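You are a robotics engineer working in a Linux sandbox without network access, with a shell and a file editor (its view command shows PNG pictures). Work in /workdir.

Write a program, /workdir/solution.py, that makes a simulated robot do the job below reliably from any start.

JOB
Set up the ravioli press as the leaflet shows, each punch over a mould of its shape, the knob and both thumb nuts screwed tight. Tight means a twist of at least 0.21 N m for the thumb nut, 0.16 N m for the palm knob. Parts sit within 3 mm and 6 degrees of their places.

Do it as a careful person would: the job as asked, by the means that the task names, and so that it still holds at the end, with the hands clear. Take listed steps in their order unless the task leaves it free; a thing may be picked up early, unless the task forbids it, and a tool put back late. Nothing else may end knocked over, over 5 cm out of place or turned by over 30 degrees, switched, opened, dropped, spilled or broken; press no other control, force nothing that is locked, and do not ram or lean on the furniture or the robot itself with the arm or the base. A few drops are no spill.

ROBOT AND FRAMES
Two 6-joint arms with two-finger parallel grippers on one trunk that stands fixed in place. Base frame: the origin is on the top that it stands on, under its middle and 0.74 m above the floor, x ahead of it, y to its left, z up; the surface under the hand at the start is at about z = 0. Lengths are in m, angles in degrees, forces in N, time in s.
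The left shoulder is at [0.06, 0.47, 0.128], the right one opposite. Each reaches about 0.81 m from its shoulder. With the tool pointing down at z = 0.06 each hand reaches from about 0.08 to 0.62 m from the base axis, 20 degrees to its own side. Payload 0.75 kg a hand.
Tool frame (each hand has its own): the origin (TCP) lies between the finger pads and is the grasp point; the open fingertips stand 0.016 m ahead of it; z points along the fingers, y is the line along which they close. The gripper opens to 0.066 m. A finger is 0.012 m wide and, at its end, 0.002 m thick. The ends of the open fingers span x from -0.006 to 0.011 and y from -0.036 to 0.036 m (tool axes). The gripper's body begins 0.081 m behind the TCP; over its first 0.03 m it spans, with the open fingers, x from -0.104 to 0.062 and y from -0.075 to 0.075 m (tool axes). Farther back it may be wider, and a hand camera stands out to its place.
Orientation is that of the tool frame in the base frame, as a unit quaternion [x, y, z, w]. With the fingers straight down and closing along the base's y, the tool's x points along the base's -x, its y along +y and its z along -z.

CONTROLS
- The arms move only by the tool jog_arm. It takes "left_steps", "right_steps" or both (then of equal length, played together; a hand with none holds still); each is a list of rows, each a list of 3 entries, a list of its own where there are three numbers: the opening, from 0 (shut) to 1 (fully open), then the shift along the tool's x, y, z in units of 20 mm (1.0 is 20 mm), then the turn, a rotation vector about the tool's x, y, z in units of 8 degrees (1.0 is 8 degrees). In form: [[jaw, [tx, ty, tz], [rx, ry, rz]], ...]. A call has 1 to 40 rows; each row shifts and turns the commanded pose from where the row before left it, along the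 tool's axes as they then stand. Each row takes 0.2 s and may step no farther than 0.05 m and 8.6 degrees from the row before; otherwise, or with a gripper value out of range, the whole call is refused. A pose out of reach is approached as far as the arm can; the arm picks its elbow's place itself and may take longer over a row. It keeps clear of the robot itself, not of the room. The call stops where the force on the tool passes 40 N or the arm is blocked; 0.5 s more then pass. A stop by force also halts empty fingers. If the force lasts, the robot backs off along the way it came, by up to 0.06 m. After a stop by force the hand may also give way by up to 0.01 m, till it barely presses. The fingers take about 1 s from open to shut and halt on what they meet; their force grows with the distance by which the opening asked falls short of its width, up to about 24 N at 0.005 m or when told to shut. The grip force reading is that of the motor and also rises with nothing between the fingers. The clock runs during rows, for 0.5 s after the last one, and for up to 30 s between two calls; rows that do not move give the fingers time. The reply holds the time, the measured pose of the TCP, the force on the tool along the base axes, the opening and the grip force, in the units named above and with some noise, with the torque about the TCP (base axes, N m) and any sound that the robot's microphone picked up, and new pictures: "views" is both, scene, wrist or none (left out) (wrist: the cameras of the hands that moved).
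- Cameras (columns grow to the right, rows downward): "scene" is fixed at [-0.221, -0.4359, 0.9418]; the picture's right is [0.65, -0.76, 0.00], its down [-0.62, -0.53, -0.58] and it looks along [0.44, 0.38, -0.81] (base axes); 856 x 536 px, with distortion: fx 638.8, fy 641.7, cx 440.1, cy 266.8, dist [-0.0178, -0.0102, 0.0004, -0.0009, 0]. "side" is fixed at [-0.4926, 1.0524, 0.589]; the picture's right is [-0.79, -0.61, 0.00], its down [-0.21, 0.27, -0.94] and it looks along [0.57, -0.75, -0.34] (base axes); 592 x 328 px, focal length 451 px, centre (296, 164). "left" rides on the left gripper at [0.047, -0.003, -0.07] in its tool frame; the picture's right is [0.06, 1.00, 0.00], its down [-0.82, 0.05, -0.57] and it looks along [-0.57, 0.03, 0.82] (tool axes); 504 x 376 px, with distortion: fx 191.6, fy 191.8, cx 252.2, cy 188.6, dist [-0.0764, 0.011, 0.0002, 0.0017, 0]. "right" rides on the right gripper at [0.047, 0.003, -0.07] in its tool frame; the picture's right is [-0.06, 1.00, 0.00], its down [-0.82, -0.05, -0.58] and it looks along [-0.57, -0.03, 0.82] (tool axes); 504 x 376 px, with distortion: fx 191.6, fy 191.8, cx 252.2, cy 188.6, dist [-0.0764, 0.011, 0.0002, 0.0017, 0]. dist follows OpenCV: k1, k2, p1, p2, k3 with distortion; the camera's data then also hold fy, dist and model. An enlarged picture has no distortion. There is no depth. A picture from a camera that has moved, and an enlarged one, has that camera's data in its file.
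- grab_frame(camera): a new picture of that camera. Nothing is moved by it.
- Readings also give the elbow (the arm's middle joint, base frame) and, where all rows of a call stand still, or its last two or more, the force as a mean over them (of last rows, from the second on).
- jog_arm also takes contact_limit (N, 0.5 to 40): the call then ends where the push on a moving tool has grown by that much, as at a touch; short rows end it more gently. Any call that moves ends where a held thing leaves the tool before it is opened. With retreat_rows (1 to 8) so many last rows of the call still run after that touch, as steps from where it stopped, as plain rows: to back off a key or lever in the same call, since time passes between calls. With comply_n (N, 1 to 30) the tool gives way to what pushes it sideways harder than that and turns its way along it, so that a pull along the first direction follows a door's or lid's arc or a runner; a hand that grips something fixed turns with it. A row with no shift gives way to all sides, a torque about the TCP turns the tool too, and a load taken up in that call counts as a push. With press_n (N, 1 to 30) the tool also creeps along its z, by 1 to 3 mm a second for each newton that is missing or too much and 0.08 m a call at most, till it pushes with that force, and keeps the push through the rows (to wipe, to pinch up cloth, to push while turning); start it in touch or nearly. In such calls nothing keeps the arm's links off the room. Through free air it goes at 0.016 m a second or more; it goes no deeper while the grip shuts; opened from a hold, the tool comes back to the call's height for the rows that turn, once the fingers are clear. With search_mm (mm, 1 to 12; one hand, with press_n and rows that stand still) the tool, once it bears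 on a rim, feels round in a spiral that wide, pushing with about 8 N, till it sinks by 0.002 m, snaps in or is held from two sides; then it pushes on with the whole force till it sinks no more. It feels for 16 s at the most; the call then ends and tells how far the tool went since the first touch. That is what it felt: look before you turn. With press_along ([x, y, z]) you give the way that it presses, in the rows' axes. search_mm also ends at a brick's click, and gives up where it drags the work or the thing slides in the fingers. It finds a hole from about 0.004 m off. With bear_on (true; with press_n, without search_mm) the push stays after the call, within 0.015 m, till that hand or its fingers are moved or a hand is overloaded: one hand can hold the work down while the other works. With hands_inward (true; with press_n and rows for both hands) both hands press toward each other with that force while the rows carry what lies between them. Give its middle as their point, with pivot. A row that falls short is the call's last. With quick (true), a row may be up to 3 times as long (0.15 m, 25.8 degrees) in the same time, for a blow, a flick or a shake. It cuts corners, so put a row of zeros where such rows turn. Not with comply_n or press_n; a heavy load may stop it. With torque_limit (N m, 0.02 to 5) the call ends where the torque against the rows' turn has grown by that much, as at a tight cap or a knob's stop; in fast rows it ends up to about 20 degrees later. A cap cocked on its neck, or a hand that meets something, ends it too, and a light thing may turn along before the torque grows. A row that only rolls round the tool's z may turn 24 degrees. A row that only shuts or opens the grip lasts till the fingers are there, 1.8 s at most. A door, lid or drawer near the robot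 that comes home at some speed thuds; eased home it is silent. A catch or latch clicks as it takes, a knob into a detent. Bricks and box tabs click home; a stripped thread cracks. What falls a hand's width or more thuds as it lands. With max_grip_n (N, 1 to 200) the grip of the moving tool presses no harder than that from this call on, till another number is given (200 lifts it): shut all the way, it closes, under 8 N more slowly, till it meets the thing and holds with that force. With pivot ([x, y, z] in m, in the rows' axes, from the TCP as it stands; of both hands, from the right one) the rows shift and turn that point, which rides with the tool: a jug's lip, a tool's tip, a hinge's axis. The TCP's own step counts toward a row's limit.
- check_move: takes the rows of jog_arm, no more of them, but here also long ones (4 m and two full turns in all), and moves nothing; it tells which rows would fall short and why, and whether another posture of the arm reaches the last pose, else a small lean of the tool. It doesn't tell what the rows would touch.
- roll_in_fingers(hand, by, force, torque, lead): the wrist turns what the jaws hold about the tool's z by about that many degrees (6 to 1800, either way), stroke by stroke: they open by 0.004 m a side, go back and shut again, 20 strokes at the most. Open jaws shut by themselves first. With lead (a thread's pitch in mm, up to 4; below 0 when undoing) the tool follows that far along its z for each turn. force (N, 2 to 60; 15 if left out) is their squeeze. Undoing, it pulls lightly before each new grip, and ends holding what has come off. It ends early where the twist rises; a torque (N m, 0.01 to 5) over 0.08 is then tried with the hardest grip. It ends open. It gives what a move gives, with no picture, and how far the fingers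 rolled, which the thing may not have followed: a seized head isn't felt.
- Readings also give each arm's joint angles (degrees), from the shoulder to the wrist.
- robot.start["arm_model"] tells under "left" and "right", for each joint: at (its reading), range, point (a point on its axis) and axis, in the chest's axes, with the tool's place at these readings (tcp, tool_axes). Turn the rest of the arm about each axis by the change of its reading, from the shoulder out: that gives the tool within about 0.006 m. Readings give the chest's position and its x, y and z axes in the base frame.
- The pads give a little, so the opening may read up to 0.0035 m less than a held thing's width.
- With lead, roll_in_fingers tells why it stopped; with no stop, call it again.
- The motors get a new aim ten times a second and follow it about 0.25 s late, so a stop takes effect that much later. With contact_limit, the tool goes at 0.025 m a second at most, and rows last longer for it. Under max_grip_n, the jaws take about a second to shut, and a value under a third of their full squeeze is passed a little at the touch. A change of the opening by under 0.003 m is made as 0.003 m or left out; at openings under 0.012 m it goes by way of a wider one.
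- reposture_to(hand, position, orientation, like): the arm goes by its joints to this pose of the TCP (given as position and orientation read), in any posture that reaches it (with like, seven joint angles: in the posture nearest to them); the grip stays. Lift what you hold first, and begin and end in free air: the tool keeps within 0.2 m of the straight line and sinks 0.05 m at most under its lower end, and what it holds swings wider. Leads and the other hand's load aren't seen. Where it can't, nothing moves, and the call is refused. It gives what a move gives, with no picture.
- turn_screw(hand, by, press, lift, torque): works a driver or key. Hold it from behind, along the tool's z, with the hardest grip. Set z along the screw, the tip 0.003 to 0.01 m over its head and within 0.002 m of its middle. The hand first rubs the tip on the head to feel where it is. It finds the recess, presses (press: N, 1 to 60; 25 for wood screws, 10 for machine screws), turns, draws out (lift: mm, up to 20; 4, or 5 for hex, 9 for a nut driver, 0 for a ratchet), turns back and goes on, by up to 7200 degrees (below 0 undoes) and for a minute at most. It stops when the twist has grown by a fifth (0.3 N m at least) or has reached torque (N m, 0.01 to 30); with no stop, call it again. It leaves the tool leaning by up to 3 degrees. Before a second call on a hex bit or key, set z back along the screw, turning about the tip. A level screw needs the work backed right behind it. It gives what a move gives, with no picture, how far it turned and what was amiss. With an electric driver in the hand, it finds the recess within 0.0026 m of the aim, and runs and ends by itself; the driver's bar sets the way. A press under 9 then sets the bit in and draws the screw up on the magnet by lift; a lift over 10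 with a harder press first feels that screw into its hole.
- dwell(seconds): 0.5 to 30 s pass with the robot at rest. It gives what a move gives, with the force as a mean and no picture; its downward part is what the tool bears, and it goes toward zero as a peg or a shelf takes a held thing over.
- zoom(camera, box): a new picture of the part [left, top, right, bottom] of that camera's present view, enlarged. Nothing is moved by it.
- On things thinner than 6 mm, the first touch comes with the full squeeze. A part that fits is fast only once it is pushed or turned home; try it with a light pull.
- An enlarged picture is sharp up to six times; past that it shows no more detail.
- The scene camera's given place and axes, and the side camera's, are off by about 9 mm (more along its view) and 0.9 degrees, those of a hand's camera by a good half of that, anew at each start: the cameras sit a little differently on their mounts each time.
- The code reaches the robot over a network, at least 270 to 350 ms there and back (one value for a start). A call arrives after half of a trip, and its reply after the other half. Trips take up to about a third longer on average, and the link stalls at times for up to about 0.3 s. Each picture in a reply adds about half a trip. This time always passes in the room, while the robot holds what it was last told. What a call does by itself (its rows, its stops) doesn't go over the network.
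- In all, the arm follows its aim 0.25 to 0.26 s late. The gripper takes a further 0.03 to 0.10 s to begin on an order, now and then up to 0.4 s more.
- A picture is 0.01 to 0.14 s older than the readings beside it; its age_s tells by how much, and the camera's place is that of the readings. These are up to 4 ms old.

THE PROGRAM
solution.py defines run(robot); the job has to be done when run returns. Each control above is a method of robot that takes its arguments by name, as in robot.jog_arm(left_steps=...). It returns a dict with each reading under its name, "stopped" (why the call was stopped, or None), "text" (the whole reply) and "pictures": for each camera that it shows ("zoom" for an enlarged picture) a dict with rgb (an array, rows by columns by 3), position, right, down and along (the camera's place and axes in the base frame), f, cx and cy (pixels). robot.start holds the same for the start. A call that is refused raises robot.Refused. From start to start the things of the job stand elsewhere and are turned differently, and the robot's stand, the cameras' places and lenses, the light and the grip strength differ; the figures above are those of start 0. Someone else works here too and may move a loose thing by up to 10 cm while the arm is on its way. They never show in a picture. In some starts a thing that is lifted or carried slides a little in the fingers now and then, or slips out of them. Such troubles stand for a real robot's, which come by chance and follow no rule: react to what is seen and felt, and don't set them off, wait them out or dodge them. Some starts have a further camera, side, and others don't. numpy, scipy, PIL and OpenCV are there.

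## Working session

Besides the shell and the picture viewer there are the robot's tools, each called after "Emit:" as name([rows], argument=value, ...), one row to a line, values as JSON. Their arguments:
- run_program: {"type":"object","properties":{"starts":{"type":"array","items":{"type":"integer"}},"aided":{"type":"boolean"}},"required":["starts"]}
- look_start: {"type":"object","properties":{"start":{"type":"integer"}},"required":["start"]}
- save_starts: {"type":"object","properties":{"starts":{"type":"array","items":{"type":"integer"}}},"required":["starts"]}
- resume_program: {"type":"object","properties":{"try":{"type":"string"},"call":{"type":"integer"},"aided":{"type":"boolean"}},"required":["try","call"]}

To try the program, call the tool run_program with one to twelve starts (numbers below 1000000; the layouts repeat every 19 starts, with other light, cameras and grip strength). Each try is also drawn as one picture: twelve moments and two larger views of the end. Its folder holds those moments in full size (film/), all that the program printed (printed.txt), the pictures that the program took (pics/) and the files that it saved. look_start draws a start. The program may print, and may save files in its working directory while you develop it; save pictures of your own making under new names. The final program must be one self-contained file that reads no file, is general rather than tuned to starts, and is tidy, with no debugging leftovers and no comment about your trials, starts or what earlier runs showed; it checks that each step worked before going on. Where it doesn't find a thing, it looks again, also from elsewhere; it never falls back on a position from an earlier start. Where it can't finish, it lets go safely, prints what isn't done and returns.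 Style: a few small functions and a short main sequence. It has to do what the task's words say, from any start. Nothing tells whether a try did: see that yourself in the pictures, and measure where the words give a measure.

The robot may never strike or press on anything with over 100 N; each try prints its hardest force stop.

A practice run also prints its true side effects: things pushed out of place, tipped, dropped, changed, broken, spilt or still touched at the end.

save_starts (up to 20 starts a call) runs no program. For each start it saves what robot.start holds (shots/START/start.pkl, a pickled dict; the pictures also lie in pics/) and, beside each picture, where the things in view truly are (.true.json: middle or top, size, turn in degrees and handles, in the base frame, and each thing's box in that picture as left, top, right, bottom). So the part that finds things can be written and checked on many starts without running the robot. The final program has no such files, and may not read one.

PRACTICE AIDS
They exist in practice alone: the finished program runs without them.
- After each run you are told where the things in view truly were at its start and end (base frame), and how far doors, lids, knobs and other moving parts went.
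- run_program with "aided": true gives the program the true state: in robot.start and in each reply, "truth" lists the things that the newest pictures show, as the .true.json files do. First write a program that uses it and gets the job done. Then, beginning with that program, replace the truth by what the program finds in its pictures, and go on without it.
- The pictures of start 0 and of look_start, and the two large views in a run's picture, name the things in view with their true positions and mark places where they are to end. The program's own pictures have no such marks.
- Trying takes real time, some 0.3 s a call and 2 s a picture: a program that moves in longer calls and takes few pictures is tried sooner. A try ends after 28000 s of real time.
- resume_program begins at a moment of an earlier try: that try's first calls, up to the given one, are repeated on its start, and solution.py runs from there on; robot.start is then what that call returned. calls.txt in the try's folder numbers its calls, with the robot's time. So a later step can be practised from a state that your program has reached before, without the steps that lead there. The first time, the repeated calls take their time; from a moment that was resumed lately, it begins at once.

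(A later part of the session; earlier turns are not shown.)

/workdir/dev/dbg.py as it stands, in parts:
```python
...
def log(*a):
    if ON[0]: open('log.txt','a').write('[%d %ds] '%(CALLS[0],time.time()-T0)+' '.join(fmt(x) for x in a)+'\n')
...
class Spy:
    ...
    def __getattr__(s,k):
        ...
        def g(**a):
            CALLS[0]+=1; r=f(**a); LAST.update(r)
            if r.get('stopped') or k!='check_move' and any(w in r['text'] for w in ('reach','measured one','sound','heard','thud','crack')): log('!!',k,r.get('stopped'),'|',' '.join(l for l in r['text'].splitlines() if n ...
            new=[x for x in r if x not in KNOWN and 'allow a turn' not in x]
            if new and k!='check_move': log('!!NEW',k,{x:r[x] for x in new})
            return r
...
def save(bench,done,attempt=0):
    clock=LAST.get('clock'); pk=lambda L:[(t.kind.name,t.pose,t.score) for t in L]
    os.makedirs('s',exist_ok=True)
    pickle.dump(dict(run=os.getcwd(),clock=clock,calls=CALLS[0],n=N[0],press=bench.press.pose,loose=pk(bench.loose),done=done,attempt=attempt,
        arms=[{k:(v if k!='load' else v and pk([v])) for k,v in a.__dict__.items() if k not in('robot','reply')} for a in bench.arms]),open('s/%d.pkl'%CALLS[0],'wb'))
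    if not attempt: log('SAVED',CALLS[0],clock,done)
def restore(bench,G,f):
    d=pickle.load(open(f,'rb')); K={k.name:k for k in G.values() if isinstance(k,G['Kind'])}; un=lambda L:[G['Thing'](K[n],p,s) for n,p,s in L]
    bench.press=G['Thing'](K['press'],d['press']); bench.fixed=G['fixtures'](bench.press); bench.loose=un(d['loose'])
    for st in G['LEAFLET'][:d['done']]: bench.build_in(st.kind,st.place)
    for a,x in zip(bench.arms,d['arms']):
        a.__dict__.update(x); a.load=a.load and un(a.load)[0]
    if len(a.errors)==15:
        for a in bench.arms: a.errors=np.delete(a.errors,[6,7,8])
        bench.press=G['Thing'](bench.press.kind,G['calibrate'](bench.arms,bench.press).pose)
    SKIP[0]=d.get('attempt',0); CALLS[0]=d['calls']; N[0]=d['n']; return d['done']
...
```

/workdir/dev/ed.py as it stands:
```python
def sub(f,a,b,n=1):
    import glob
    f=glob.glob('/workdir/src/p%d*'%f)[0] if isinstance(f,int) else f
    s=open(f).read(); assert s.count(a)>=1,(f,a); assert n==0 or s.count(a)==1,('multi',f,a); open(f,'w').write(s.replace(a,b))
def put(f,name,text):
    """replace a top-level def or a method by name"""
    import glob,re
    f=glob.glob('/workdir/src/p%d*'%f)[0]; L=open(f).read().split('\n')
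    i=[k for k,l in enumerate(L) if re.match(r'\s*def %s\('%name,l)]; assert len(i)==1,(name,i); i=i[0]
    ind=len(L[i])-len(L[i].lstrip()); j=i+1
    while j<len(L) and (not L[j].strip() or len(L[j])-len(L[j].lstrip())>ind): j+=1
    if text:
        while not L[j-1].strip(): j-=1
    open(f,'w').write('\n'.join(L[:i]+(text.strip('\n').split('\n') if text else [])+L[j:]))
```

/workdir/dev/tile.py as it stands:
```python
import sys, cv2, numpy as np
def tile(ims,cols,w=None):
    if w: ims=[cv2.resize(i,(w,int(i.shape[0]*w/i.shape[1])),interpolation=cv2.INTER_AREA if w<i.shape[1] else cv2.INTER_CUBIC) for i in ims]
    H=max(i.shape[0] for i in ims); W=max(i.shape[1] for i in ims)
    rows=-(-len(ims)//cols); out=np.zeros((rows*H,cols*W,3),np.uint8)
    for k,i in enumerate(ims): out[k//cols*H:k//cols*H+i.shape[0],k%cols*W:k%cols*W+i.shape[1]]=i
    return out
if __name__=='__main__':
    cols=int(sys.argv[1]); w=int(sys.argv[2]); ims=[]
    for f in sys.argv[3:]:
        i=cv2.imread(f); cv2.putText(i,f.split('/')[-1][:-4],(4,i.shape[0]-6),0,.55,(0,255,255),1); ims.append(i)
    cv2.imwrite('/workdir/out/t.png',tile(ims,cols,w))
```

Emit:
run_program(starts=[95,96,97,98,99,100,101,102,104,105,106,112])

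```text
start 95: the program crashed; ended at 184 s after 86 calls; force stops 0; side effects: none; picture: runs/020_start95/film.png
truly, at the start (base frame, m): round mould middle [0.262, -0.076, 0.01], turned -132.0 degrees; round punch middle [0.477, -0.188, 0.019], turned -117.0 degrees; round mould middle [0.076, -0.264, 0.01], turned -51.0 degrees; round punch middle [0.424, -0.185, 0.016], turned -11.0 degrees; round mould middle [0.16, -0.27, 0.01], turned 100.0 degrees; round punch middle [0.152, -0.368, 0.019], turned -117.0 degrees; square mould middle [0.145, -0.184, 0.01], turned 97.0 degrees; square punch middle [0.495, -0.08, 0.019], turned -165.0 degrees; square mould middle [0.585, -0.318, 0.01], turned -22.0 degrees; square punch middle [0.528, -0.255, 0.019], turned 3.0 degrees; square mould middle [0.287, -0.392, 0.01], turned 119.0 degrees; square punch middle [0.352, -0.264, 0.019], turned 42.0 degrees; punch carrier middle [0.194, 0.277, 0.011], turned -168.0 degrees; top plate middle [0.514, 0.37, 0.019], turned 88.0 degrees; coil spring middle [0.48, 0.166, 0.025], turned 175.0 degrees; coil spring middle [0.187, -0.031, 0.025], turned 147.0 degrees
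truly, at the end (base frame, m): round mould middle [0.262, -0.076, 0.01], turned -132.0 degrees; round punch middle [0.477, -0.188, 0.019], turned -117.0 degrees; round mould middle [0.076, -0.264, 0.01], turned -51.0 degrees; round punch middle [0.424, -0.185, 0.016], turned -11.0 degrees; round mould middle [0.411, -0.062, 0.022], turned 38.0 degrees; round punch middle [0.152, -0.368, 0.019], turned -117.0 degrees; square mould middle [0.145, -0.184, 0.01], turned 97.0 degrees; square punch middle [0.495, -0.08, 0.019], turned -165.0 degrees; square mould middle [0.585, -0.318, 0.01], turned -22.0 degrees; square punch middle [0.528, -0.255, 0.019], turned 3.0 degrees; square mould middle [0.287, -0.392, 0.01], turned 119.0 degrees; square punch middle [0.352, -0.264, 0.019], turned 42.0 degrees; punch carrier middle [0.194, 0.277, 0.011], turned -168.0 degrees; top plate middle [0.514, 0.37, 0.019], turned 88.0 degrees; coil spring middle [0.48, 0.166, 0.025], turned 175.0 degrees; coil spring middle [0.187, -0.031, 0.025], turned 147.0 degrees
Traceback (most recent call last):
  File "solution.py", line 1115, in run
    dbg.save(bench, len(LEAFLET) - len(steps))  #D
    ~~~~~~~~^^^^^^^^^^^^^^^^^^^^^^^^^^^^^^^^^^
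  File "/workdir/dev/dbg.py", line 44, in save
    pickle.dump(dict(run=os.getcwd(),clock=clock,calls=CALLS[0],n=N[0],press=bench.press.pose,loose=pk(bench.loose),done=done,attempt=attempt,
    ~~~~~~~~~~~^^^^^^^^^^^^^^^^^^^^^^^^^^^^^^^^^^^^^^^^^^^^^^^^^^^^^^^^^^^^^^^^^^^^^^^^^^^^^^^^^^^^^^^^^^^^^^^^^^^^^^^^^^^^^^^^^^^^^^^^^^^^^^^
_pickle.PicklingError: Can't pickle <class '<run_path>.Thing'>: import of module '<run_path>' failed

start 96: the program crashed; ended at 203 s after 90 calls; force stops 0; side effects: none; picture: runs/020_start96/film.png
truly, at the start (base frame, m): round mould middle [0.426, -0.066, 0.01], turned -18.0 degrees; round punch middle [0.516, -0.32, 0.019], turned 166.0 degrees; round mould middle [0.357, -0.162, 0.01], turned -72.0 degrees; round punch middle [0.404, -0.333, 0.016], turned -63.0 degrees; round mould middle [0.188, 0.004, 0.01], turned -148.0 degrees; round punch middle [0.276, -0.028, 0.019], turned 101.0 degrees; square mould middle [0.274, -0.129, 0.01], turned -104.0 degrees; square punch middle [0.289, 0.053, 0.019], turned -151.0 degrees; square mould middle [0.567, -0.17, 0.01], turned 27.0 degrees; square punch middle [0.131, -0.079, 0.019], turned 18.0 degrees; square mould middle [0.124, -0.216, 0.01], turned -168.0 degrees; square punch middle [0.304, -0.242, 0.019], turned 162.0 degrees; punch carrier middle [0.308, 0.425, 0.011], turned 95.0 degrees; top plate middle [0.554, 0.499, 0.019], turned -38.0 degrees; coil spring middle [0.143, 0.24, 0.025], turned -32.0 degrees; coil spring middle [0.485, 0.143, 0.025], turned 134.0 degrees
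truly, at the end (base frame, m): round mould middle [0.411, 0.039, 0.022], turned -93.0 degrees; round punch middle [0.516, -0.32, 0.019], turned 166.0 degrees; round mould middle [0.357, -0.162, 0.01], turned -72.0 degrees; round punch middle [0.404, -0.333, 0.016], turned -63.0 degrees; round mould middle [0.188, 0.004, 0.01], turned -148.0 degrees; round punch middle [0.276, -0.028, 0.019], turned 101.0 degrees; square mould middle [0.274, -0.129, 0.01], turned -104.0 degrees; square punch middle [0.289, 0.053, 0.019], turned -151.0 degrees; square mould middle [0.567, -0.17, 0.01], turned 27.0 degrees; square punch middle [0.131, -0.079, 0.019], turned 18.0 degrees; square mould middle [0.124, -0.216, 0.01], turned -168.0 degrees; square punch middle [0.304, -0.242, 0.019], turned 162.0 degrees; punch carrier middle [0.308, 0.425, 0.011], turned 95.0 degrees; top plate middle [0.554, 0.499, 0.019], turned -38.0 degrees; coil spring middle [0.143, 0.24, 0.025], turned -32.0 degrees; coil spring middle [0.485, 0.143, 0.025], turned 134.0 degrees
Traceback (most recent call last):
  File "solution.py", line 1115, in run
    dbg.save(bench, len(LEAFLET) - len(steps))  #D
    ~~~~~~~~^^^^^^^^^^^^^^^^^^^^^^^^^^^^^^^^^^
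  File "/workdir/dev/dbg.py", line 44, in save
    pickle.dump(dict(run=os.getcwd(),clock=clock,calls=CALLS[0],n=N[0],press=bench.press.pose,loose=pk(bench.loose),done=done,attempt=attempt,
    ~~~~~~~~~~~^^^^^^^^^^^^^^^^^^^^^^^^^^^^^^^^^^^^^^^^^^^^^^^^^^^^^^^^^^^^^^^^^^^^^^^^^^^^^^^^^^^^^^^^^^^^^^^^^^^^^^^^^^^^^^^^^^^^^^^^^^^^^^^
_pickle.PicklingError: Can't pickle <class '<run_path>.Thing'>: import of module '<run_path>' failed

start 97: the program crashed; ended at 192 s after 86 calls; force stops 0; side effects: none; picture: runs/020_start97/film.png
truly, at the start (base frame, m): round mould middle [0.202, -0.021, 0.01], turned -58.0 degrees; round punch middle [0.65, -0.279, 0.019], turned -72.0 degrees; round mould middle [0.1, -0.306, 0.01], turned -174.0 degrees; round punch middle [0.476, -0.305, 0.021], turned -90.0 degrees; round mould middle [0.323, -0.363, 0.01], turned -84.0 degrees; round punch middle [0.562, -0.299, 0.019], turned 117.0 degrees; square mould middle [0.337, -0.214, 0.01], turned -12.0 degrees; square punch middle [0.476, -0.243, 0.021], turned -90.0 degrees; square mould middle [0.221, -0.224, 0.01], turned -12.0 degrees; square punch middle [0.073, -0.239, 0.019], turned 152.0 degrees; square mould middle [0.268, -0.293, 0.01], turned -16.0 degrees; square punch middle [0.429, -0.17, 0.019], turned 107.0 degrees; punch carrier middle [0.19, 0.274, 0.011], turned -100.0 degrees; top plate middle [0.457, 0.317, 0.019], turned -89.0 degrees; coil spring middle [0.486, 0.055, 0.025], turned 113.0 degrees; coil spring middle [0.212, -0.084, 0.025], turned 149.0 degrees
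truly, at the end (base frame, m): round mould middle [0.202, -0.021, 0.01], turned -58.0 degrees; round punch middle [0.65, -0.279, 0.019], turned -72.0 degrees; round mould middle [0.1, -0.306, 0.01], turned -174.0 degrees; round punch middle [0.476, -0.305, 0.021], turned -90.0 degrees; round mould middle [0.411, -0.062, 0.022], turned -101.0 degrees; round punch middle [0.562, -0.299, 0.019], turned 117.0 degrees; square mould middle [0.337, -0.214, 0.01], turned -12.0 degrees; square punch middle [0.476, -0.243, 0.021], turned -90.0 degrees; square mould middle [0.221, -0.224, 0.01], turned -12.0 degrees; square punch middle [0.073, -0.239, 0.019], turned 152.0 degrees; square mould middle [0.268, -0.293, 0.01], turned -16.0 degrees; square punch middle [0.429, -0.17, 0.019], turned 107.0 degrees; punch carrier middle [0.19, 0.274, 0.011], turned -100.0 degrees; top plate middle [0.457, 0.317, 0.019], turned -89.0 degrees; coil spring middle [0.486, 0.055, 0.025], turned 113.0 degrees; coil spring middle [0.212, -0.084, 0.025], turned 149.0 degrees
Traceback (most recent call last):
  File "solution.py", line 1115, in run
    dbg.save(bench, len(LEAFLET) - len(steps))  #D
    ~~~~~~~~^^^^^^^^^^^^^^^^^^^^^^^^^^^^^^^^^^
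  File "/workdir/dev/dbg.py", line 44, in save
    pickle.dump(dict(run=os.getcwd(),clock=clock,calls=CALLS[0],n=N[0],press=bench.press.pose,loose=pk(bench.loose),done=done,attempt=attempt,
    ~~~~~~~~~~~^^^^^^^^^^^^^^^^^^^^^^^^^^^^^^^^^^^^^^^^^^^^^^^^^^^^^^^^^^^^^^^^^^^^^^^^^^^^^^^^^^^^^^^^^^^^^^^^^^^^^^^^^^^^^^^^^^^^^^^^^^^^^^^
_pickle.PicklingError: Can't pickle <class '<run_path>.Thing'>: import of module '<run_path>' failed

start 98: the program crashed; ended at 180 s after 79 calls; force stops 0; side effects: none; picture: runs/020_start98/film.png
truly, at the start (base frame, m): round mould middle [0.281, -0.175, 0.01], turned 157.0 degrees; round punch middle [0.365, -0.366, 0.021], turned 113.0 degrees; round mould middle [0.182, -0.089, 0.01], turned 119.0 degrees; round punch middle [0.523, -0.269, 0.019], turned 53.0 degrees; round mould middle [0.279, -0.28, 0.01], turned 52.0 degrees; round punch middle [0.53, -0.37, 0.019], turned -120.0 degrees; square mould middle [0.06, -0.09, 0.01], turned 98.0 degrees; square punch middle [0.217, -0.206, 0.019], turned 83.0 degrees; square mould middle [0.19, -0.325, 0.01], turned 123.0 degrees; square punch middle [0.443, -0.473, 0.019], turned 59.0 degrees; square mould middle [0.098, -0.307, 0.01], turned 175.0 degrees; square punch middle [0.403, -0.153, 0.019], turned 118.0 degrees; punch carrier middle [0.145, 0.297, 0.011], turned 13.0 degrees; top plate middle [0.449, 0.411, 0.019], turned 91.0 degrees; coil spring middle [0.386, 0.175, 0.025], turned 136.0 degrees; coil spring middle [0.374, 0.234, 0.025], turned -151.0 degrees
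truly, at the end (base frame, m): round mould middle [0.281, -0.175, 0.01], turned 157.0 degrees; round punch middle [0.365, -0.366, 0.021], turned 113.0 degrees; round mould middle [0.36, -0.062, 0.022], turned 134.0 degrees; round punch middle [0.523, -0.269, 0.019], turned 53.0 degrees; round mould middle [0.279, -0.28, 0.01], turned 52.0 degrees; round punch middle [0.53, -0.37, 0.019], turned -120.0 degrees; square mould middle [0.06, -0.09, 0.01], turned 98.0 degrees; square punch middle [0.217, -0.206, 0.019], turned 83.0 degrees; square mould middle [0.19, -0.325, 0.01], turned 123.0 degrees; square punch middle [0.443, -0.473, 0.019], turned 59.0 degrees; square mould middle [0.098, -0.307, 0.01], turned 175.0 degrees; square punch middle [0.403, -0.153, 0.019], turned 118.0 degrees; punch carrier middle [0.145, 0.297, 0.011], turned 13.0 degrees; top plate middle [0.449, 0.411, 0.019], turned 91.0 degrees; coil spring middle [0.386, 0.175, 0.025], turned 136.0 degrees; coil spring middle [0.374, 0.234, 0.025], turned -151.0 degrees
Traceback (most recent call last):
  File "solution.py", line 1115, in run
    dbg.save(bench, len(LEAFLET) - len(steps))  #D
    ~~~~~~~~^^^^^^^^^^^^^^^^^^^^^^^^^^^^^^^^^^
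  File "/workdir/dev/dbg.py", line 44, in save
    pickle.dump(dict(run=os.getcwd(),clock=clock,calls=CALLS[0],n=N[0],press=bench.press.pose,loose=pk(bench.loose),done=done,attempt=attempt,
    ~~~~~~~~~~~^^^^^^^^^^^^^^^^^^^^^^^^^^^^^^^^^^^^^^^^^^^^^^^^^^^^^^^^^^^^^^^^^^^^^^^^^^^^^^^^^^^^^^^^^^^^^^^^^^^^^^^^^^^^^^^^^^^^^^^^^^^^^^^
_pickle.PicklingError: Can't pickle <class '<run_path>.Thing'>: import of module '<run_path>' failed

start 99: the program crashed; ended at 191 s after 81 calls; force stops 0; side effects: none; picture: runs/020_start99/film.png
truly, at the start (base frame, m): round mould middle [0.489, -0.054, 0.01], turned -50.0 degrees; round punch middle [0.358, -0.208, 0.019], turned 109.0 degrees; round mould middle [0.245, -0.262, 0.01], turned 16.0 degrees; round punch middle [0.293, -0.184, 0.019], turned -85.0 degrees; round mould middle [0.191, -0.126, 0.01], turned 179.0 degrees; round punch middle [0.435, -0.054, 0.016], turned 84.0 degrees; square mould middle [0.247, 0.036, 0.01], turned 8.0 degrees; square punch middle [0.495, 0.051, 0.019], turned -5.0 degrees; square mould middle [0.169, -0.024, 0.01], turned 99.0 degrees; square punch middle [0.414, -0.205, 0.021], turned -90.0 degrees; square mould middle [0.163, -0.359, 0.01], turned 143.0 degrees; square punch middle [0.601, -0.299, 0.019], turned 107.0 degrees; punch carrier middle [0.232, 0.343, 0.011], turned 62.0 degrees; top plate middle [0.574, 0.423, 0.019], turned 167.0 degrees; coil spring middle [0.227, -0.057, 0.025], turned 26.0 degrees; coil spring middle [0.434, 0.303, 0.025], turned 81.0 degrees
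truly, at the end (base frame, m): round mould middle [0.489, -0.054, 0.01], turned -50.0 degrees; round punch middle [0.358, -0.208, 0.019], turned 109.0 degrees; round mould middle [0.245, -0.262, 0.01], turned 16.0 degrees; round punch middle [0.293, -0.184, 0.019], turned -85.0 degrees; round mould middle [0.411, 0.039, 0.022], turned -166.0 degrees; round punch middle [0.435, -0.054, 0.016], turned 84.0 degrees; square mould middle [0.247, 0.036, 0.01], turned 8.0 degrees; square punch middle [0.495, 0.051, 0.019], turned -5.0 degrees; square mould middle [0.169, -0.024, 0.01], turned 99.0 degrees; square punch middle [0.414, -0.205, 0.021], turned -90.0 degrees; square mould middle [0.163, -0.359, 0.01], turned 143.0 degrees; square punch middle [0.601, -0.299, 0.019], turned 107.0 degrees; punch carrier middle [0.232, 0.343, 0.011], turned 62.0 degrees; top plate middle [0.574, 0.423, 0.019], turned 167.0 degrees; coil spring middle [0.227, -0.057, 0.025], turned 26.0 degrees; coil spring middle [0.434, 0.303, 0.025], turned 81.0 degrees
Traceback (most recent call last):
  File "solution.py", line 1115, in run
    dbg.save(bench, len(LEAFLET) - len(steps))  #D
    ~~~~~~~~^^^^^^^^^^^^^^^^^^^^^^^^^^^^^^^^^^
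  File "/workdir/dev/dbg.py", line 44, in save
    pickle.dump(dict(run=os.getcwd(),clock=clock,calls=CALLS[0],n=N[0],press=bench.press.pose,loose=pk(bench.loose),done=done,attempt=attempt,
    ~~~~~~~~~~~^^^^^^^^^^^^^^^^^^^^^^^^^^^^^^^^^^^^^^^^^^^^^^^^^^^^^^^^^^^^^^^^^^^^^^^^^^^^^^^^^^^^^^^^^^^^^^^^^^^^^^^^^^^^^^^^^^^^^^^^^^^^^^^
_pickle.PicklingError: Can't pickle <class '<run_path>.Thing'>: import of module '<run_path>' failed

start 100: the program crashed; ended at 186 s after 81 calls; force stops 0; side effects: none; picture: runs/020_start100/film.png
truly, at the start (base frame, m): round mould middle [0.273, -0.035, 0.01], turned 34.0 degrees; round punch middle [0.326, -0.316, 0.019], turned -167.0 degrees; round mould middle [0.106, -0.094, 0.01], turned -5.0 degrees; round punch middle [0.564, -0.287, 0.019], turned -176.0 degrees; round mould middle [0.034, -0.113, 0.01], turned 130.0 degrees; round punch middle [0.587, -0.162, 0.019], turned 85.0 degrees; square mould middle [0.325, -0.133, 0.01], turned -5.0 degrees; square punch middle [0.469, -0.034, 0.019], turned 129.0 degrees; square mould middle [0.204, 0.021, 0.01], turned -7.0 degrees; square punch middle [0.467, 0.025, 0.019], turned 84.0 degrees; square mould middle [0.127, 0.018, 0.01], turned 179.0 degrees; square punch middle [0.259, -0.108, 0.019], turned -160.0 degrees; punch carrier middle [0.292, 0.401, 0.011], turned 92.0 degrees; top plate middle [0.546, 0.442, 0.019], turned -5.0 degrees; coil spring middle [0.213, -0.055, 0.025], turned 40.0 degrees; coil spring middle [0.442, 0.315, 0.025], turned 92.0 degrees
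truly, at the end (base frame, m): round mould middle [0.273, -0.035, 0.01], turned 34.0 degrees; round punch middle [0.326, -0.316, 0.019], turned -167.0 degrees; round mould middle [0.106, -0.094, 0.01], turned -5.0 degrees; round punch middle [0.564, -0.287, 0.019], turned -176.0 degrees; round mould middle [0.411, 0.038, 0.022], turned 161.0 degrees; round punch middle [0.587, -0.162, 0.019], turned 85.0 degrees; square mould middle [0.325, -0.133, 0.01], turned -5.0 degrees; square punch middle [0.469, -0.034, 0.019], turned 129.0 degrees; square mould middle [0.204, 0.021, 0.01], turned -7.0 degrees; square punch middle [0.467, 0.025, 0.019], turned 84.0 degrees; square mould middle [0.127, 0.018, 0.01], turned 179.0 degrees; square punch middle [0.259, -0.108, 0.019], turned -160.0 degrees; punch carrier middle [0.292, 0.401, 0.011], turned 92.0 degrees; top plate middle [0.546, 0.442, 0.019], turned -5.0 degrees; coil spring middle [0.213, -0.055, 0.025], turned 40.0 degrees; coil spring middle [0.442, 0.315, 0.025], turned 92.0 degrees
Traceback (most recent call last):
  File "solution.py", line 1115, in run
    dbg.save(bench, len(LEAFLET) - len(steps))  #D
    ~~~~~~~~^^^^^^^^^^^^^^^^^^^^^^^^^^^^^^^^^^
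  File "/workdir/dev/dbg.py", line 44, in save
    pickle.dump(dict(run=os.getcwd(),clock=clock,calls=CALLS[0],n=N[0],press=bench.press.pose,loose=pk(bench.loose),done=done,attempt=attempt,
    ~~~~~~~~~~~^^^^^^^^^^^^^^^^^^^^^^^^^^^^^^^^^^^^^^^^^^^^^^^^^^^^^^^^^^^^^^^^^^^^^^^^^^^^^^^^^^^^^^^^^^^^^^^^^^^^^^^^^^^^^^^^^^^^^^^^^^^^^^^
_pickle.PicklingError: Can't pickle <class '<run_path>.Thing'>: import of module '<run_path>' failed

start 101: the program crashed; ended at 183 s after 81 calls; force stops 0; side effects: none; picture: runs/020_start101/film.png
truly, at the start (base frame, m): round mould middle [0.331, -0.067, 0.01], turned 99.0 degrees; round punch middle [0.227, -0.093, 0.019], turned -80.0 degrees; round mould middle [0.192, 0.129, 0.01], turned -25.0 degrees; round punch middle [0.442, -0.055, 0.019], turned 39.0 degrees; round mould middle [0.304, -0.284, 0.01], turned 27.0 degrees; round punch middle [0.332, -0.15, 0.019], turned 79.0 degrees; square mould middle [0.1, -0.071, 0.01], turned 20.0 degrees; square punch middle [0.476, -0.143, 0.021], turned -90.0 degrees; square mould middle [0.118, -0.164, 0.01], turned -157.0 degrees; square punch middle [0.643, -0.212, 0.019], turned -42.0 degrees; square mould middle [0.174, -0.318, 0.01], turned -47.0 degrees; square punch middle [0.62, -0.36, 0.019], turned 176.0 degrees; punch carrier middle [0.313, 0.422, 0.011], turned -90.0 degrees; top plate middle [0.555, 0.492, 0.019], turned -29.0 degrees; coil spring middle [0.222, 0.066, 0.025], turned 64.0 degrees; coil spring middle [0.307, 0.256, 0.025], turned 146.0 degrees
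truly, at the end (base frame, m): round mould middle [0.411, 0.038, 0.022], turned 114.0 degrees; round punch middle [0.227, -0.093, 0.019], turned -80.0 degrees; round mould middle [0.192, 0.129, 0.01], turned -25.0 degrees; round punch middle [0.442, -0.055, 0.019], turned 39.0 degrees; round mould middle [0.304, -0.284, 0.01], turned 27.0 degrees; round punch middle [0.332, -0.15, 0.019], turned 79.0 degrees; square mould middle [0.1, -0.071, 0.01], turned 20.0 degrees; square punch middle [0.476, -0.143, 0.021], turned -90.0 degrees; square mould middle [0.118, -0.164, 0.01], turned -157.0 degrees; square punch middle [0.643, -0.212, 0.019], turned -42.0 degrees; square mould middle [0.174, -0.318, 0.01], turned -47.0 degrees; square punch middle [0.62, -0.36, 0.019], turned 176.0 degrees; punch carrier middle [0.313, 0.422, 0.011], turned -90.0 degrees; top plate middle [0.555, 0.492, 0.019], turned -29.0 degrees; coil spring middle [0.222, 0.066, 0.025], turned 64.0 degrees; coil spring middle [0.307, 0.256, 0.025], turned 146.0 degrees
Traceback (most recent call last):
  File "solution.py", line 1115, in run
    dbg.save(bench, len(LEAFLET) - len(steps))  #D
    ~~~~~~~~^^^^^^^^^^^^^^^^^^^^^^^^^^^^^^^^^^
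  File "/workdir/dev/dbg.py", line 44, in save
    pickle.dump(dict(run=os.getcwd(),clock=clock,calls=CALLS[0],n=N[0],press=bench.press.pose,loose=pk(bench.loose),done=done,attempt=attempt,
    ~~~~~~~~~~~^^^^^^^^^^^^^^^^^^^^^^^^^^^^^^^^^^^^^^^^^^^^^^^^^^^^^^^^^^^^^^^^^^^^^^^^^^^^^^^^^^^^^^^^^^^^^^^^^^^^^^^^^^^^^^^^^^^^^^^^^^^^^^^
_pickle.PicklingError: Can't pickle <class '<run_path>.Thing'>: import of module '<run_path>' failed

start 102: the program crashed; ended at 210 s after 83 calls; force stops 0; side effects: none; picture: runs/020_start102/film.png
truly, at the start (base frame, m): round mould middle [0.144, -0.004, 0.01], turned -108.0 degrees; round punch middle [0.63, -0.394, 0.019], turned -117.0 degrees; round mould middle [0.319, -0.21, 0.01], turned -20.0 degrees; round punch middle [0.18, -0.407, 0.019], turned -13.0 degrees; round mould middle [0.616, -0.258, 0.01], turned 162.0 degrees; round punch middle [0.183, -0.086, 0.019], turned 72.0 degrees; square mould middle [0.094, -0.217, 0.01], turned 46.0 degrees; square punch middle [0.545, -0.245, 0.019], turned 7.0 degrees; square mould middle [0.238, -0.206, 0.01], turned -97.0 degrees; square punch middle [0.292, -0.003, 0.019], turned 67.0 degrees; square mould middle [0.193, -0.306, 0.01], turned 24.0 degrees; square punch middle [0.357, -0.386, 0.019], turned -135.0 degrees; punch carrier middle [0.356, 0.326, 0.011], turned -82.0 degrees; top plate middle [0.511, 0.381, 0.019], turned 95.0 degrees; coil spring middle [0.197, 0.063, 0.025], turned -86.0 degrees; coil spring middle [0.149, 0.291, 0.025], turned 47.0 degrees
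truly, at the end (base frame, m): round mould middle [0.144, -0.004, 0.01], turned -108.0 degrees; round punch middle [0.63, -0.394, 0.019], turned -117.0 degrees; round mould middle [0.319, -0.21, 0.01], turned -20.0 degrees; round punch middle [0.18, -0.407, 0.019], turned -13.0 degrees; round mould middle [0.411, -0.062, 0.022], turned 11.0 degrees; round punch middle [0.183, -0.086, 0.019], turned 72.0 degrees; square mould middle [0.094, -0.217, 0.01], turned 46.0 degrees; square punch middle [0.545, -0.245, 0.019], turned 7.0 degrees; square mould middle [0.238, -0.206, 0.01], turned -97.0 degrees; square punch middle [0.292, -0.003, 0.019], turned 67.0 degrees; square mould middle [0.193, -0.306, 0.01], turned 24.0 degrees; square punch middle [0.357, -0.386, 0.019], turned -135.0 degrees; punch carrier middle [0.356, 0.326, 0.011], turned -82.0 degrees; top plate middle [0.511, 0.381, 0.019], turned 95.0 degrees; coil spring middle [0.197, 0.063, 0.025], turned -86.0 degrees; coil spring middle [0.149, 0.291, 0.025], turned 47.0 degrees
Traceback (most recent call last):
  File "solution.py", line 1115, in run
    dbg.save(bench, len(LEAFLET) - len(steps))  #D
    ~~~~~~~~^^^^^^^^^^^^^^^^^^^^^^^^^^^^^^^^^^
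  File "/workdir/dev/dbg.py", line 44, in save
    pickle.dump(dict(run=os.getcwd(),clock=clock,calls=CALLS[0],n=N[0],press=bench.press.pose,loose=pk(bench.loose),done=done,attempt=attempt,
    ~~~~~~~~~~~^^^^^^^^^^^^^^^^^^^^^^^^^^^^^^^^^^^^^^^^^^^^^^^^^^^^^^^^^^^^^^^^^^^^^^^^^^^^^^^^^^^^^^^^^^^^^^^^^^^^^^^^^^^^^^^^^^^^^^^^^^^^^^^
_pickle.PicklingError: Can't pickle <class '<run_path>.Thing'>: import of module '<run_path>' failed

start 104: the program crashed; ended at 186 s after 83 calls; force stops 0; side effects: none; picture: runs/020_start104/film.png
truly, at the start (base frame, m): round mould middle [0.116, -0.106, 0.01], turned -94.0 degrees; round punch middle [0.548, -0.308, 0.019], turned -176.0 degrees; round mould middle [0.394, -0.181, 0.01], turned 0.0 degrees; round punch middle [0.643, -0.273, 0.019], turned 91.0 degrees; round mould middle [0.306, -0.192, 0.01], turned 6.0 degrees; round punch middle [0.477, -0.305, 0.021], turned -53.0 degrees; square mould middle [0.307, -0.404, 0.01], turned 50.0 degrees; square punch middle [0.484, -0.164, 0.019], turned -88.0 degrees; square mould middle [0.288, -0.274, 0.01], turned -14.0 degrees; square punch middle [0.25, -0.023, 0.019], turned -21.0 degrees; square mould middle [0.187, -0.364, 0.01], turned -110.0 degrees; square punch middle [0.625, -0.393, 0.019], turned -108.0 degrees; punch carrier middle [0.27, 0.352, 0.011], turned 96.0 degrees; top plate middle [0.456, 0.294, 0.019], turned -88.0 degrees; coil spring middle [0.259, -0.127, 0.025], turned -88.0 degrees; coil spring middle [0.176, -0.155, 0.025], turned -156.0 degrees
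truly, at the end (base frame, m): round mould middle [0.116, -0.106, 0.01], turned -94.0 degrees; round punch middle [0.548, -0.308, 0.019], turned -176.0 degrees; round mould middle [0.394, -0.181, 0.01], turned 0.0 degrees; round punch middle [0.643, -0.273, 0.019], turned 91.0 degrees; round mould middle [0.411, -0.062, 0.022], turned 7.0 degrees; round punch middle [0.477, -0.305, 0.021], turned -53.0 degrees; square mould middle [0.307, -0.404, 0.01], turned 50.0 degrees; square punch middle [0.484, -0.164, 0.019], turned -88.0 degrees; square mould middle [0.288, -0.274, 0.01], turned -14.0 degrees; square punch middle [0.25, -0.023, 0.019], turned -21.0 degrees; square mould middle [0.187, -0.364, 0.01], turned -110.0 degrees; square punch middle [0.625, -0.393, 0.019], turned -108.0 degrees; punch carrier middle [0.27, 0.352, 0.011], turned 96.0 degrees; top plate middle [0.456, 0.294, 0.019], turned -88.0 degrees; coil spring middle [0.259, -0.127, 0.025], turned -88.0 degrees; coil spring middle [0.176, -0.155, 0.025], turned -156.0 degrees
Traceback (most recent call last):
  File "solution.py", line 1115, in run
    dbg.save(bench, len(LEAFLET) - len(steps))  #D
    ~~~~~~~~^^^^^^^^^^^^^^^^^^^^^^^^^^^^^^^^^^
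  File "/workdir/dev/dbg.py", line 44, in save
    pickle.dump(dict(run=os.getcwd(),clock=clock,calls=CALLS[0],n=N[0],press=bench.press.pose,loose=pk(bench.loose),done=done,attempt=attempt,
    ~~~~~~~~~~~^^^^^^^^^^^^^^^^^^^^^^^^^^^^^^^^^^^^^^^^^^^^^^^^^^^^^^^^^^^^^^^^^^^^^^^^^^^^^^^^^^^^^^^^^^^^^^^^^^^^^^^^^^^^^^^^^^^^^^^^^^^^^^^
_pickle.PicklingError: Can't pickle <class '<run_path>.Thing'>: import of module '<run_path>' failed

start 105: the program crashed; ended at 215 s after 95 calls; force stops 0; side effects: none; picture: runs/020_start105/film.png
truly, at the start (base frame, m): round mould middle [0.589, -0.166, 0.01], turned 102.0 degrees; round punch middle [0.339, -0.166, 0.019], turned 96.0 degrees; round mould middle [0.251, -0.163, 0.01], turned 14.0 degrees; round punch middle [0.471, -0.055, 0.019], turned -9.0 degrees; round mould middle [0.268, -0.241, 0.01], turned 114.0 degrees; round punch middle [0.148, -0.19, 0.019], turned 46.0 degrees; square mould middle [0.142, -0.116, 0.01], turned -173.0 degrees; square punch middle [0.566, -0.294, 0.019], turned -115.0 degrees; square mould middle [0.259, 0.124, 0.01], turned 132.0 degrees; square punch middle [0.193, -0.006, 0.019], turned -175.0 degrees; square mould middle [0.052, -0.246, 0.01], turned 25.0 degrees; square punch middle [0.472, -0.373, 0.019], turned 116.0 degrees; punch carrier middle [0.263, 0.501, 0.011], turned -97.0 degrees; top plate middle [0.455, 0.436, 0.019], turned -94.0 degrees; coil spring middle [0.412, -0.046, 0.025], turned 161.0 degrees; coil spring middle [0.273, -0.039, 0.025], turned 175.0 degrees
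truly, at the end (base frame, m): round mould middle [0.589, -0.166, 0.01], turned 102.0 degrees; round punch middle [0.339, -0.166, 0.019], turned 96.0 degrees; round mould middle [0.251, -0.163, 0.01], turned 14.0 degrees; round punch middle [0.471, -0.055, 0.019], turned -9.0 degrees; round mould middle [0.411, 0.039, 0.022], turned -51.0 degrees; round punch middle [0.148, -0.19, 0.019], turned 46.0 degrees; square mould middle [0.142, -0.116, 0.01], turned -173.0 degrees; square punch middle [0.566, -0.294, 0.019], turned -115.0 degrees; square mould middle [0.259, 0.124, 0.01], turned 132.0 degrees; square punch middle [0.193, -0.006, 0.019], turned -175.0 degrees; square mould middle [0.052, -0.246, 0.01], turned 25.0 degrees; square punch middle [0.472, -0.373, 0.019], turned 116.0 degrees; punch carrier middle [0.263, 0.501, 0.011], turned -97.0 degrees; top plate middle [0.455, 0.436, 0.019], turned -94.0 degrees; coil spring middle [0.412, -0.046, 0.025], turned 161.0 degrees; coil spring middle [0.273, -0.039, 0.025], turned 175.0 degrees
Traceback (most recent call last):
  File "solution.py", line 1115, in run
    dbg.save(bench, len(LEAFLET) - len(steps))  #D
    ~~~~~~~~^^^^^^^^^^^^^^^^^^^^^^^^^^^^^^^^^^
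  File "/workdir/dev/dbg.py", line 44, in save
    pickle.dump(dict(run=os.getcwd(),clock=clock,calls=CALLS[0],n=N[0],press=bench.press.pose,loose=pk(bench.loose),done=done,attempt=attempt,
    ~~~~~~~~~~~^^^^^^^^^^^^^^^^^^^^^^^^^^^^^^^^^^^^^^^^^^^^^^^^^^^^^^^^^^^^^^^^^^^^^^^^^^^^^^^^^^^^^^^^^^^^^^^^^^^^^^^^^^^^^^^^^^^^^^^^^^^^^^^
_pickle.PicklingError: Can't pickle <class '<run_path>.Thing'>: import of module '<run_path>' failed

start 106: the program crashed; ended at 187 s after 80 calls; force stops 0; side effects: none; picture: runs/020_start106/film.png
truly, at the start (base frame, m): round mould middle [0.256, -0.093, 0.01], turned -78.0 degrees; round punch middle [0.437, -0.084, 0.019], turned 72.0 degrees; round mould middle [0.173, 0.081, 0.01], turned 152.0 degrees; round punch middle [0.602, -0.268, 0.019], turned 38.0 degrees; round mould middle [0.284, -0.186, 0.01], turned -7.0 degrees; round punch middle [0.485, -0.163, 0.019], turned -52.0 degrees; square mould middle [0.435, 0.036, 0.01], turned 30.0 degrees; square punch middle [0.124, -0.005, 0.019], turned -39.0 degrees; square mould middle [0.101, -0.294, 0.01], turned 8.0 degrees; square punch middle [0.371, -0.08, 0.019], turned 134.0 degrees; square mould middle [0.171, -0.142, 0.01], turned -128.0 degrees; square punch middle [0.42, -0.401, 0.019], turned 126.0 degrees; punch carrier middle [0.258, 0.453, 0.011], turned -96.0 degrees; top plate middle [0.479, 0.503, 0.019], turned -171.0 degrees; coil spring middle [0.23, 0.099, 0.025], turned 4.0 degrees; coil spring middle [0.302, 0.279, 0.025], turned -75.0 degrees
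truly, at the end (base frame, m): round mould middle [0.361, 0.038, 0.022], turned -79.0 degrees; round punch middle [0.437, -0.084, 0.019], turned 72.0 degrees; round mould middle [0.173, 0.081, 0.01], turned 152.0 degrees; round punch middle [0.602, -0.268, 0.019], turned 38.0 degrees; round mould middle [0.284, -0.186, 0.01], turned -7.0 degrees; round punch middle [0.485, -0.163, 0.019], turned -52.0 degrees; square mould middle [0.435, 0.036, 0.01], turned 30.0 degrees; square punch middle [0.124, -0.005, 0.019], turned -39.0 degrees; square mould middle [0.101, -0.294, 0.01], turned 8.0 degrees; square punch middle [0.371, -0.08, 0.019], turned 134.0 degrees; square mould middle [0.171, -0.142, 0.01], turned -128.0 degrees; square punch middle [0.42, -0.401, 0.019], turned 126.0 degrees; punch carrier middle [0.258, 0.453, 0.011], turned -96.0 degrees; top plate middle [0.479, 0.503, 0.019], turned -171.0 degrees; coil spring middle [0.23, 0.099, 0.025], turned 4.0 degrees; coil spring middle [0.302, 0.279, 0.025], turned -75.0 degrees
Traceback (most recent call last):
  File "solution.py", line 1115, in run
    dbg.save(bench, len(LEAFLET) - len(steps))  #D
    ~~~~~~~~^^^^^^^^^^^^^^^^^^^^^^^^^^^^^^^^^^
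  File "/workdir/dev/dbg.py", line 44, in save
    pickle.dump(dict(run=os.getcwd(),clock=clock,calls=CALLS[0],n=N[0],press=bench.press.pose,loose=pk(bench.loose),done=done,attempt=attempt,
    ~~~~~~~~~~~^^^^^^^^^^^^^^^^^^^^^^^^^^^^^^^^^^^^^^^^^^^^^^^^^^^^^^^^^^^^^^^^^^^^^^^^^^^^^^^^^^^^^^^^^^^^^^^^^^^^^^^^^^^^^^^^^^^^^^^^^^^^^^^
_pickle.PicklingError: Can't pickle <class '<run_path>.Thing'>: import of module '<run_path>' failed

start 112: the program crashed; ended at 181 s after 79 calls; force stops 0; side effects: none; picture: runs/020_start112/film.png
truly, at the start (base frame, m): round mould middle [0.479, -0.077, 0.01], turned -48.0 degrees; round punch middle [0.194, -0.299, 0.019], turned -177.0 degrees; round mould middle [0.132, -0.235, 0.01], turned -75.0 degrees; round punch middle [0.278, -0.297, 0.019], turned 57.0 degrees; round mould middle [0.246, -0.213, 0.01], turned -2.0 degrees; round punch middle [0.571, -0.316, 0.019], turned 71.0 degrees; square mould middle [0.106, 0.026, 0.01], turned -82.0 degrees; square punch middle [0.419, -0.165, 0.019], turned -78.0 degrees; square mould middle [0.179, -0.398, 0.01], turned 168.0 degrees; square punch middle [0.37, -0.361, 0.02], turned 1.0 degrees; square mould middle [0.245, -0.056, 0.01], turned 114.0 degrees; square punch middle [0.651, -0.298, 0.019], turned 62.0 degrees; punch carrier middle [0.167, 0.324, 0.011], turned -166.0 degrees; top plate middle [0.45, 0.291, 0.019], turned -87.0 degrees; coil spring middle [0.5, 0.013, 0.025], turned -178.0 degrees; coil spring middle [0.236, 0.146, 0.025], turned -48.0 degrees
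truly, at the end (base frame, m): round mould middle [0.479, -0.077, 0.01], turned -48.0 degrees; round punch middle [0.194, -0.299, 0.019], turned -177.0 degrees; round mould middle [0.132, -0.235, 0.01], turned -75.0 degrees; round punch middle [0.278, -0.297, 0.019], turned 57.0 degrees; round mould middle [0.411, -0.062, 0.022], turned -31.0 degrees; round punch middle [0.571, -0.316, 0.019], turned 71.0 degrees; square mould middle [0.106, 0.026, 0.01], turned -82.0 degrees; square punch middle [0.419, -0.165, 0.019], turned -78.0 degrees; square mould middle [0.179, -0.398, 0.01], turned 168.0 degrees; square punch middle [0.37, -0.361, 0.02], turned 1.0 degrees; square mould middle [0.245, -0.056, 0.01], turned 114.0 degrees; square punch middle [0.651, -0.298, 0.019], turned 62.0 degrees; punch carrier middle [0.167, 0.324, 0.011], turned -166.0 degrees; top plate middle [0.45, 0.291, 0.019], turned -87.0 degrees; coil spring middle [0.5, 0.013, 0.025], turned -178.0 degrees; coil spring middle [0.236, 0.146, 0.025], turned -48.0 degrees
Traceback (most recent call last):
  File "solution.py", line 1115, in run
    dbg.save(bench, len(LEAFLET) - len(steps))  #D
    ~~~~~~~~^^^^^^^^^^^^^^^^^^^^^^^^^^^^^^^^^^
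  File "/workdir/dev/dbg.py", line 44, in save
    pickle.dump(dict(run=os.getcwd(),clock=clock,calls=CALLS[0],n=N[0],press=bench.press.pose,loose=pk(bench.loose),done=done,attempt=attempt,
    ~~~~~~~~~~~^^^^^^^^^^^^^^^^^^^^^^^^^^^^^^^^^^^^^^^^^^^^^^^^^^^^^^^^^^^^^^^^^^^^^^^^^^^^^^^^^^^^^^^^^^^^^^^^^^^^^^^^^^^^^^^^^^^^^^^^^^^^^^^
_pickle.PicklingError: Can't pickle <class '<run_path>.Thing'>: import of module '<run_path>' failed
```

```bash
cd /workdir; cat > /tmp/e5.py <<'EOF'
import sys; sys.path.insert(0,'/workdir/dev')
from ed import *
D='/workdir/dev/dbg.py'
sub(D,"v if k!='load' else","v if k not in('load','source') else")
sub(D,"a.load=a.load and un(a.load)[0]","a.load=a.load and un(a.load)[0]; a.source=a.source and un(a.source)[0]")
open(D,'a').write('''
def safe(f):
    def g(*a,**k):
        try: return f(*a,**k)
        except Exception as e: log('!!DBG',f.__name__,repr(e))
    return g
save,draw,raw,keep=map(safe,(save,draw,raw,keep))
''')
EOF
python /tmp/e5.py; for r in runs/020_*; do echo "$r $(grep -c ' cal ' $r/log.txt) $(grep ' cal ' $r/log.txt | tail -1 | cut -c1-45) $(grep SEAT $r/log.txt | cut -c1-100) $(grep '!!' $r/log.txt | head -1| cut -c1-150)"; python - <<EOF
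import re,collections
l=[x for x in open('$r/log.txt') if 'found' in x][0].split('found')[1]
T=[(re.match(r' ?([a-z ]+) \[',x)[1],x.split()[-2],float(x.split()[-1])) for x in l.split(';')[:-1]]
C=collections.Counter(t[0] for t in T); W={'round mould':3,'square mould':3,'round punch':3,'square punch':3,'spring':2,'thumb nut':2,'knob':1,'carrier':1,'top plate':1,'rack':1,'tray':1}
print('    ',{k:C[k]-W[k] for k in W if C[k]!=W[k]},[t for t in T if t[2]<.5 or int(t[1][1:])>8])
EOF
done
```

```text
runs/020_start100 14 [29 54s] cal [383.2   99.53   0.17] [0.19 0.2 [81 193s] SEAT 32 round mould 0.94 [ 0.94 -0.42  0.12  0.64  0.42 -0.67] 0.91 [2 2s] !!NEW zoom {'1.64 times; it has an f, cx and cy of its own': ''}
     {} []
runs/020_start101 14 [30 51s] cal [381.37 101.79   0.26] [0.21 0.0 [81 186s] SEAT 32 round mould 0.92 [ 0.6  -0.26 -0.19  0.02 -0.01 -0.99] 0.88 [3 4s] !!NEW zoom {'1.65 times; it has an f, cx and cy of its own': ''}
     {'square punch': 1} []
runs/020_start102 14 [29 48s] cal [375.46  -1.49  -0.24] [0.19 0.3 [83 255s] SEAT 32 round mould 0.97 [ 1.03  0.    0.    0.42  0.07 -1.38] 0.94 [2 1s] !!NEW zoom {'1.65 times; it has an f, cx and cy of its own': ''}
     {} [('square mould', 't0', 0.46)]
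runs/020_start104 14 [30 50s] cal [377.16   3.95   0.38] [0.21 0.3 [83 173s] SEAT 32 round mould 0.90 [-0.37  0.42 -0.09  0.76 -0.09 -0.6 ] 0.91 [3 3s] !!NEW zoom {'1.65 times; it has an f, cx and cy of its own': ''}
     {} []
runs/020_start105 14 [30 49s] cal [383.09  98.35  -0.34] [0.21 0.5 [95 201s] SEAT 32 round mould 0.73 [ 0.08 -1.54  0.25  0.31 -0.09 -1.75] 0.87 [3 3s] !!NEW zoom {'1.65 times; it has an f, cx and cy of its own': ''}
     {} [('spring', 't90', 0.3)]
runs/020_start106 14 [30 54s] cal [330.15  99.01   0.07] [0.16 0.6 [80 195s] SEAT 32 round mould 0.90 [ 1.32 -0.15 -0.02 -0.07 -0.66 -0.34] 0.88 [3 4s] !!NEW zoom {'1.64 times; it has an f, cx and cy of its own': ''}
     {} []
runs/020_start112 14 [30 52s] cal [380.02  -2.29  -0.67] [0.2  0.1 [79 183s] SEAT 32 round mould 0.88 [-0.29  0.35 -0.33  0.45 -0.39 -0.57] 0.91 [3 4s] !!NEW zoom {'1.62 times; it has an f, cx and cy of its own': ''}
     {} []
runs/020_start95 14 [29 48s] cal [376.18   5.89   0.77] [0.35 0.2 [86 188s] SEAT 32 round mould 0.85 [-0.54  0.09 -0.14  0.64  0.27 -0.84] 0.93 [2 1s] !!NEW zoom {'1.64 times; it has an f, cx and cy of its own': ''}
     {} [('round punch', 't73', 0.66)]
runs/020_start96 14 [30 51s] cal [382.67 100.54   0.24] [0.19 0.2 [90 190s] SEAT 32 round mould 0.94 [-0.1   0.43  0.22  0.72  0.96 -1.02] 0.85 [3 4s] !!NEW zoom {'1.65 times; it has an f, cx and cy of its own': ''}
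     {} [('round punch', 't74', 0.5), ('spring', 't0', 0.49)]
runs/020_start97 14 [30 52s] cal [379.22  -4.17  -0.58] [0.26 0.2 [86 199s] SEAT 32 round mould 0.91 [-0.58  0.08  0.24 -0.07 -0.45 -0.48] 0.93 [3 3s] !!NEW zoom {'1.65 times; it has an f, cx and cy of its own': ''}
     {} []
runs/020_start98 14 [30 53s] cal [339.48  -0.29   0.36] [0.16 0.2 [79 180s] SEAT 32 round mould 0.90 [-1.4   0.12 -0.17 -0.21  0.28 -0.69] 0.92 [3 4s] !!NEW zoom {'1.63 times; it has an f, cx and cy of its own': ''}
     {} []
runs/020_start99 14 [30 55s] cal [383.64  95.21  -0.48] [0.3  0.4 [81 183s] SEAT 32 round mould 0.91 [ 0.4   0.1   0.07  1.41 -0.27 -1.17] 0.86 [3 4s] !!NEW zoom {'1.63 times; it has an f, cx and cy of its own': ''}
     {} [('round punch', 't75', 0.82)]
```

```bash
cd /workdir; sed -i "s/and 'allow a turn' not in x\]/and 'allow a turn' not in x and 'times; it has' not in x]/" dev/dbg.py; for s in 101 102 105; do grep found runs/020_start$s/log.txt | tr ';' '\n' | grep -E "$( [ $s = 101 ] && echo 'square punch' || ([ $s = 102 ] && echo 'square mould' || echo 'spring|nut|knob'))"; done; ls runs/020_start105/d | tr '\n' ' '; python dev/tile.py 3 504 runs/020_start105/d/01[89]_survey.jpg runs/020_start105/d/026_survey.jpg runs/020_start101/d/019_survey.jpg runs/020_start102/d/01[56]_survey.jpg
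```

```text
 square punch [ 477. -142.   19.] t1 0.97
 square punch [ 620. -359.   19.] t2 0.95
 square punch [ 642. -212.   19.] t1 0.93
 square punch [529. 329.  19.] t1 0.54
 square mould [ 233. -207.   10.] t1 0.77
 square mould [  89. -217.   10.] t1 0.77
 square mould [ 186. -307.   10.] t0 0.46
 thumb nut [260.  49.   8.] t0 0.86
 knob [130.  10.  19.] t0 0.79
 thumb nut [494. 149.   8.] t0 0.79
 spring [275. -41.  25.] t0 0.76
 spring [431. -41.   9.] t90 0.30
001_cal.jpg 002_cal.jpg 003_cal.jpg 004_cal.jpg 005_cal.jpg 006_cal.jpg 007_cal.jpg 008_cal.jpg 009_cal.jpg 010_cal.jpg 011_cal.jpg 012_cal.jpg 013_cal.jpg 014_cal.jpg 015_survey.jpg 016_survey.jpg 017_survey.jpg 018_survey.jpg 019_survey.jpg 020_survey.jpg 021_survey.jpg 022_survey.jpg 023_survey.jpg 024_survey.jpg 025_survey.jpg 026_survey.jpg 027_survey.jpg 028_survey.jpg 029_measure.jpg 030_load.jpg 031_drift.jpg 032_seat.jpg 
```

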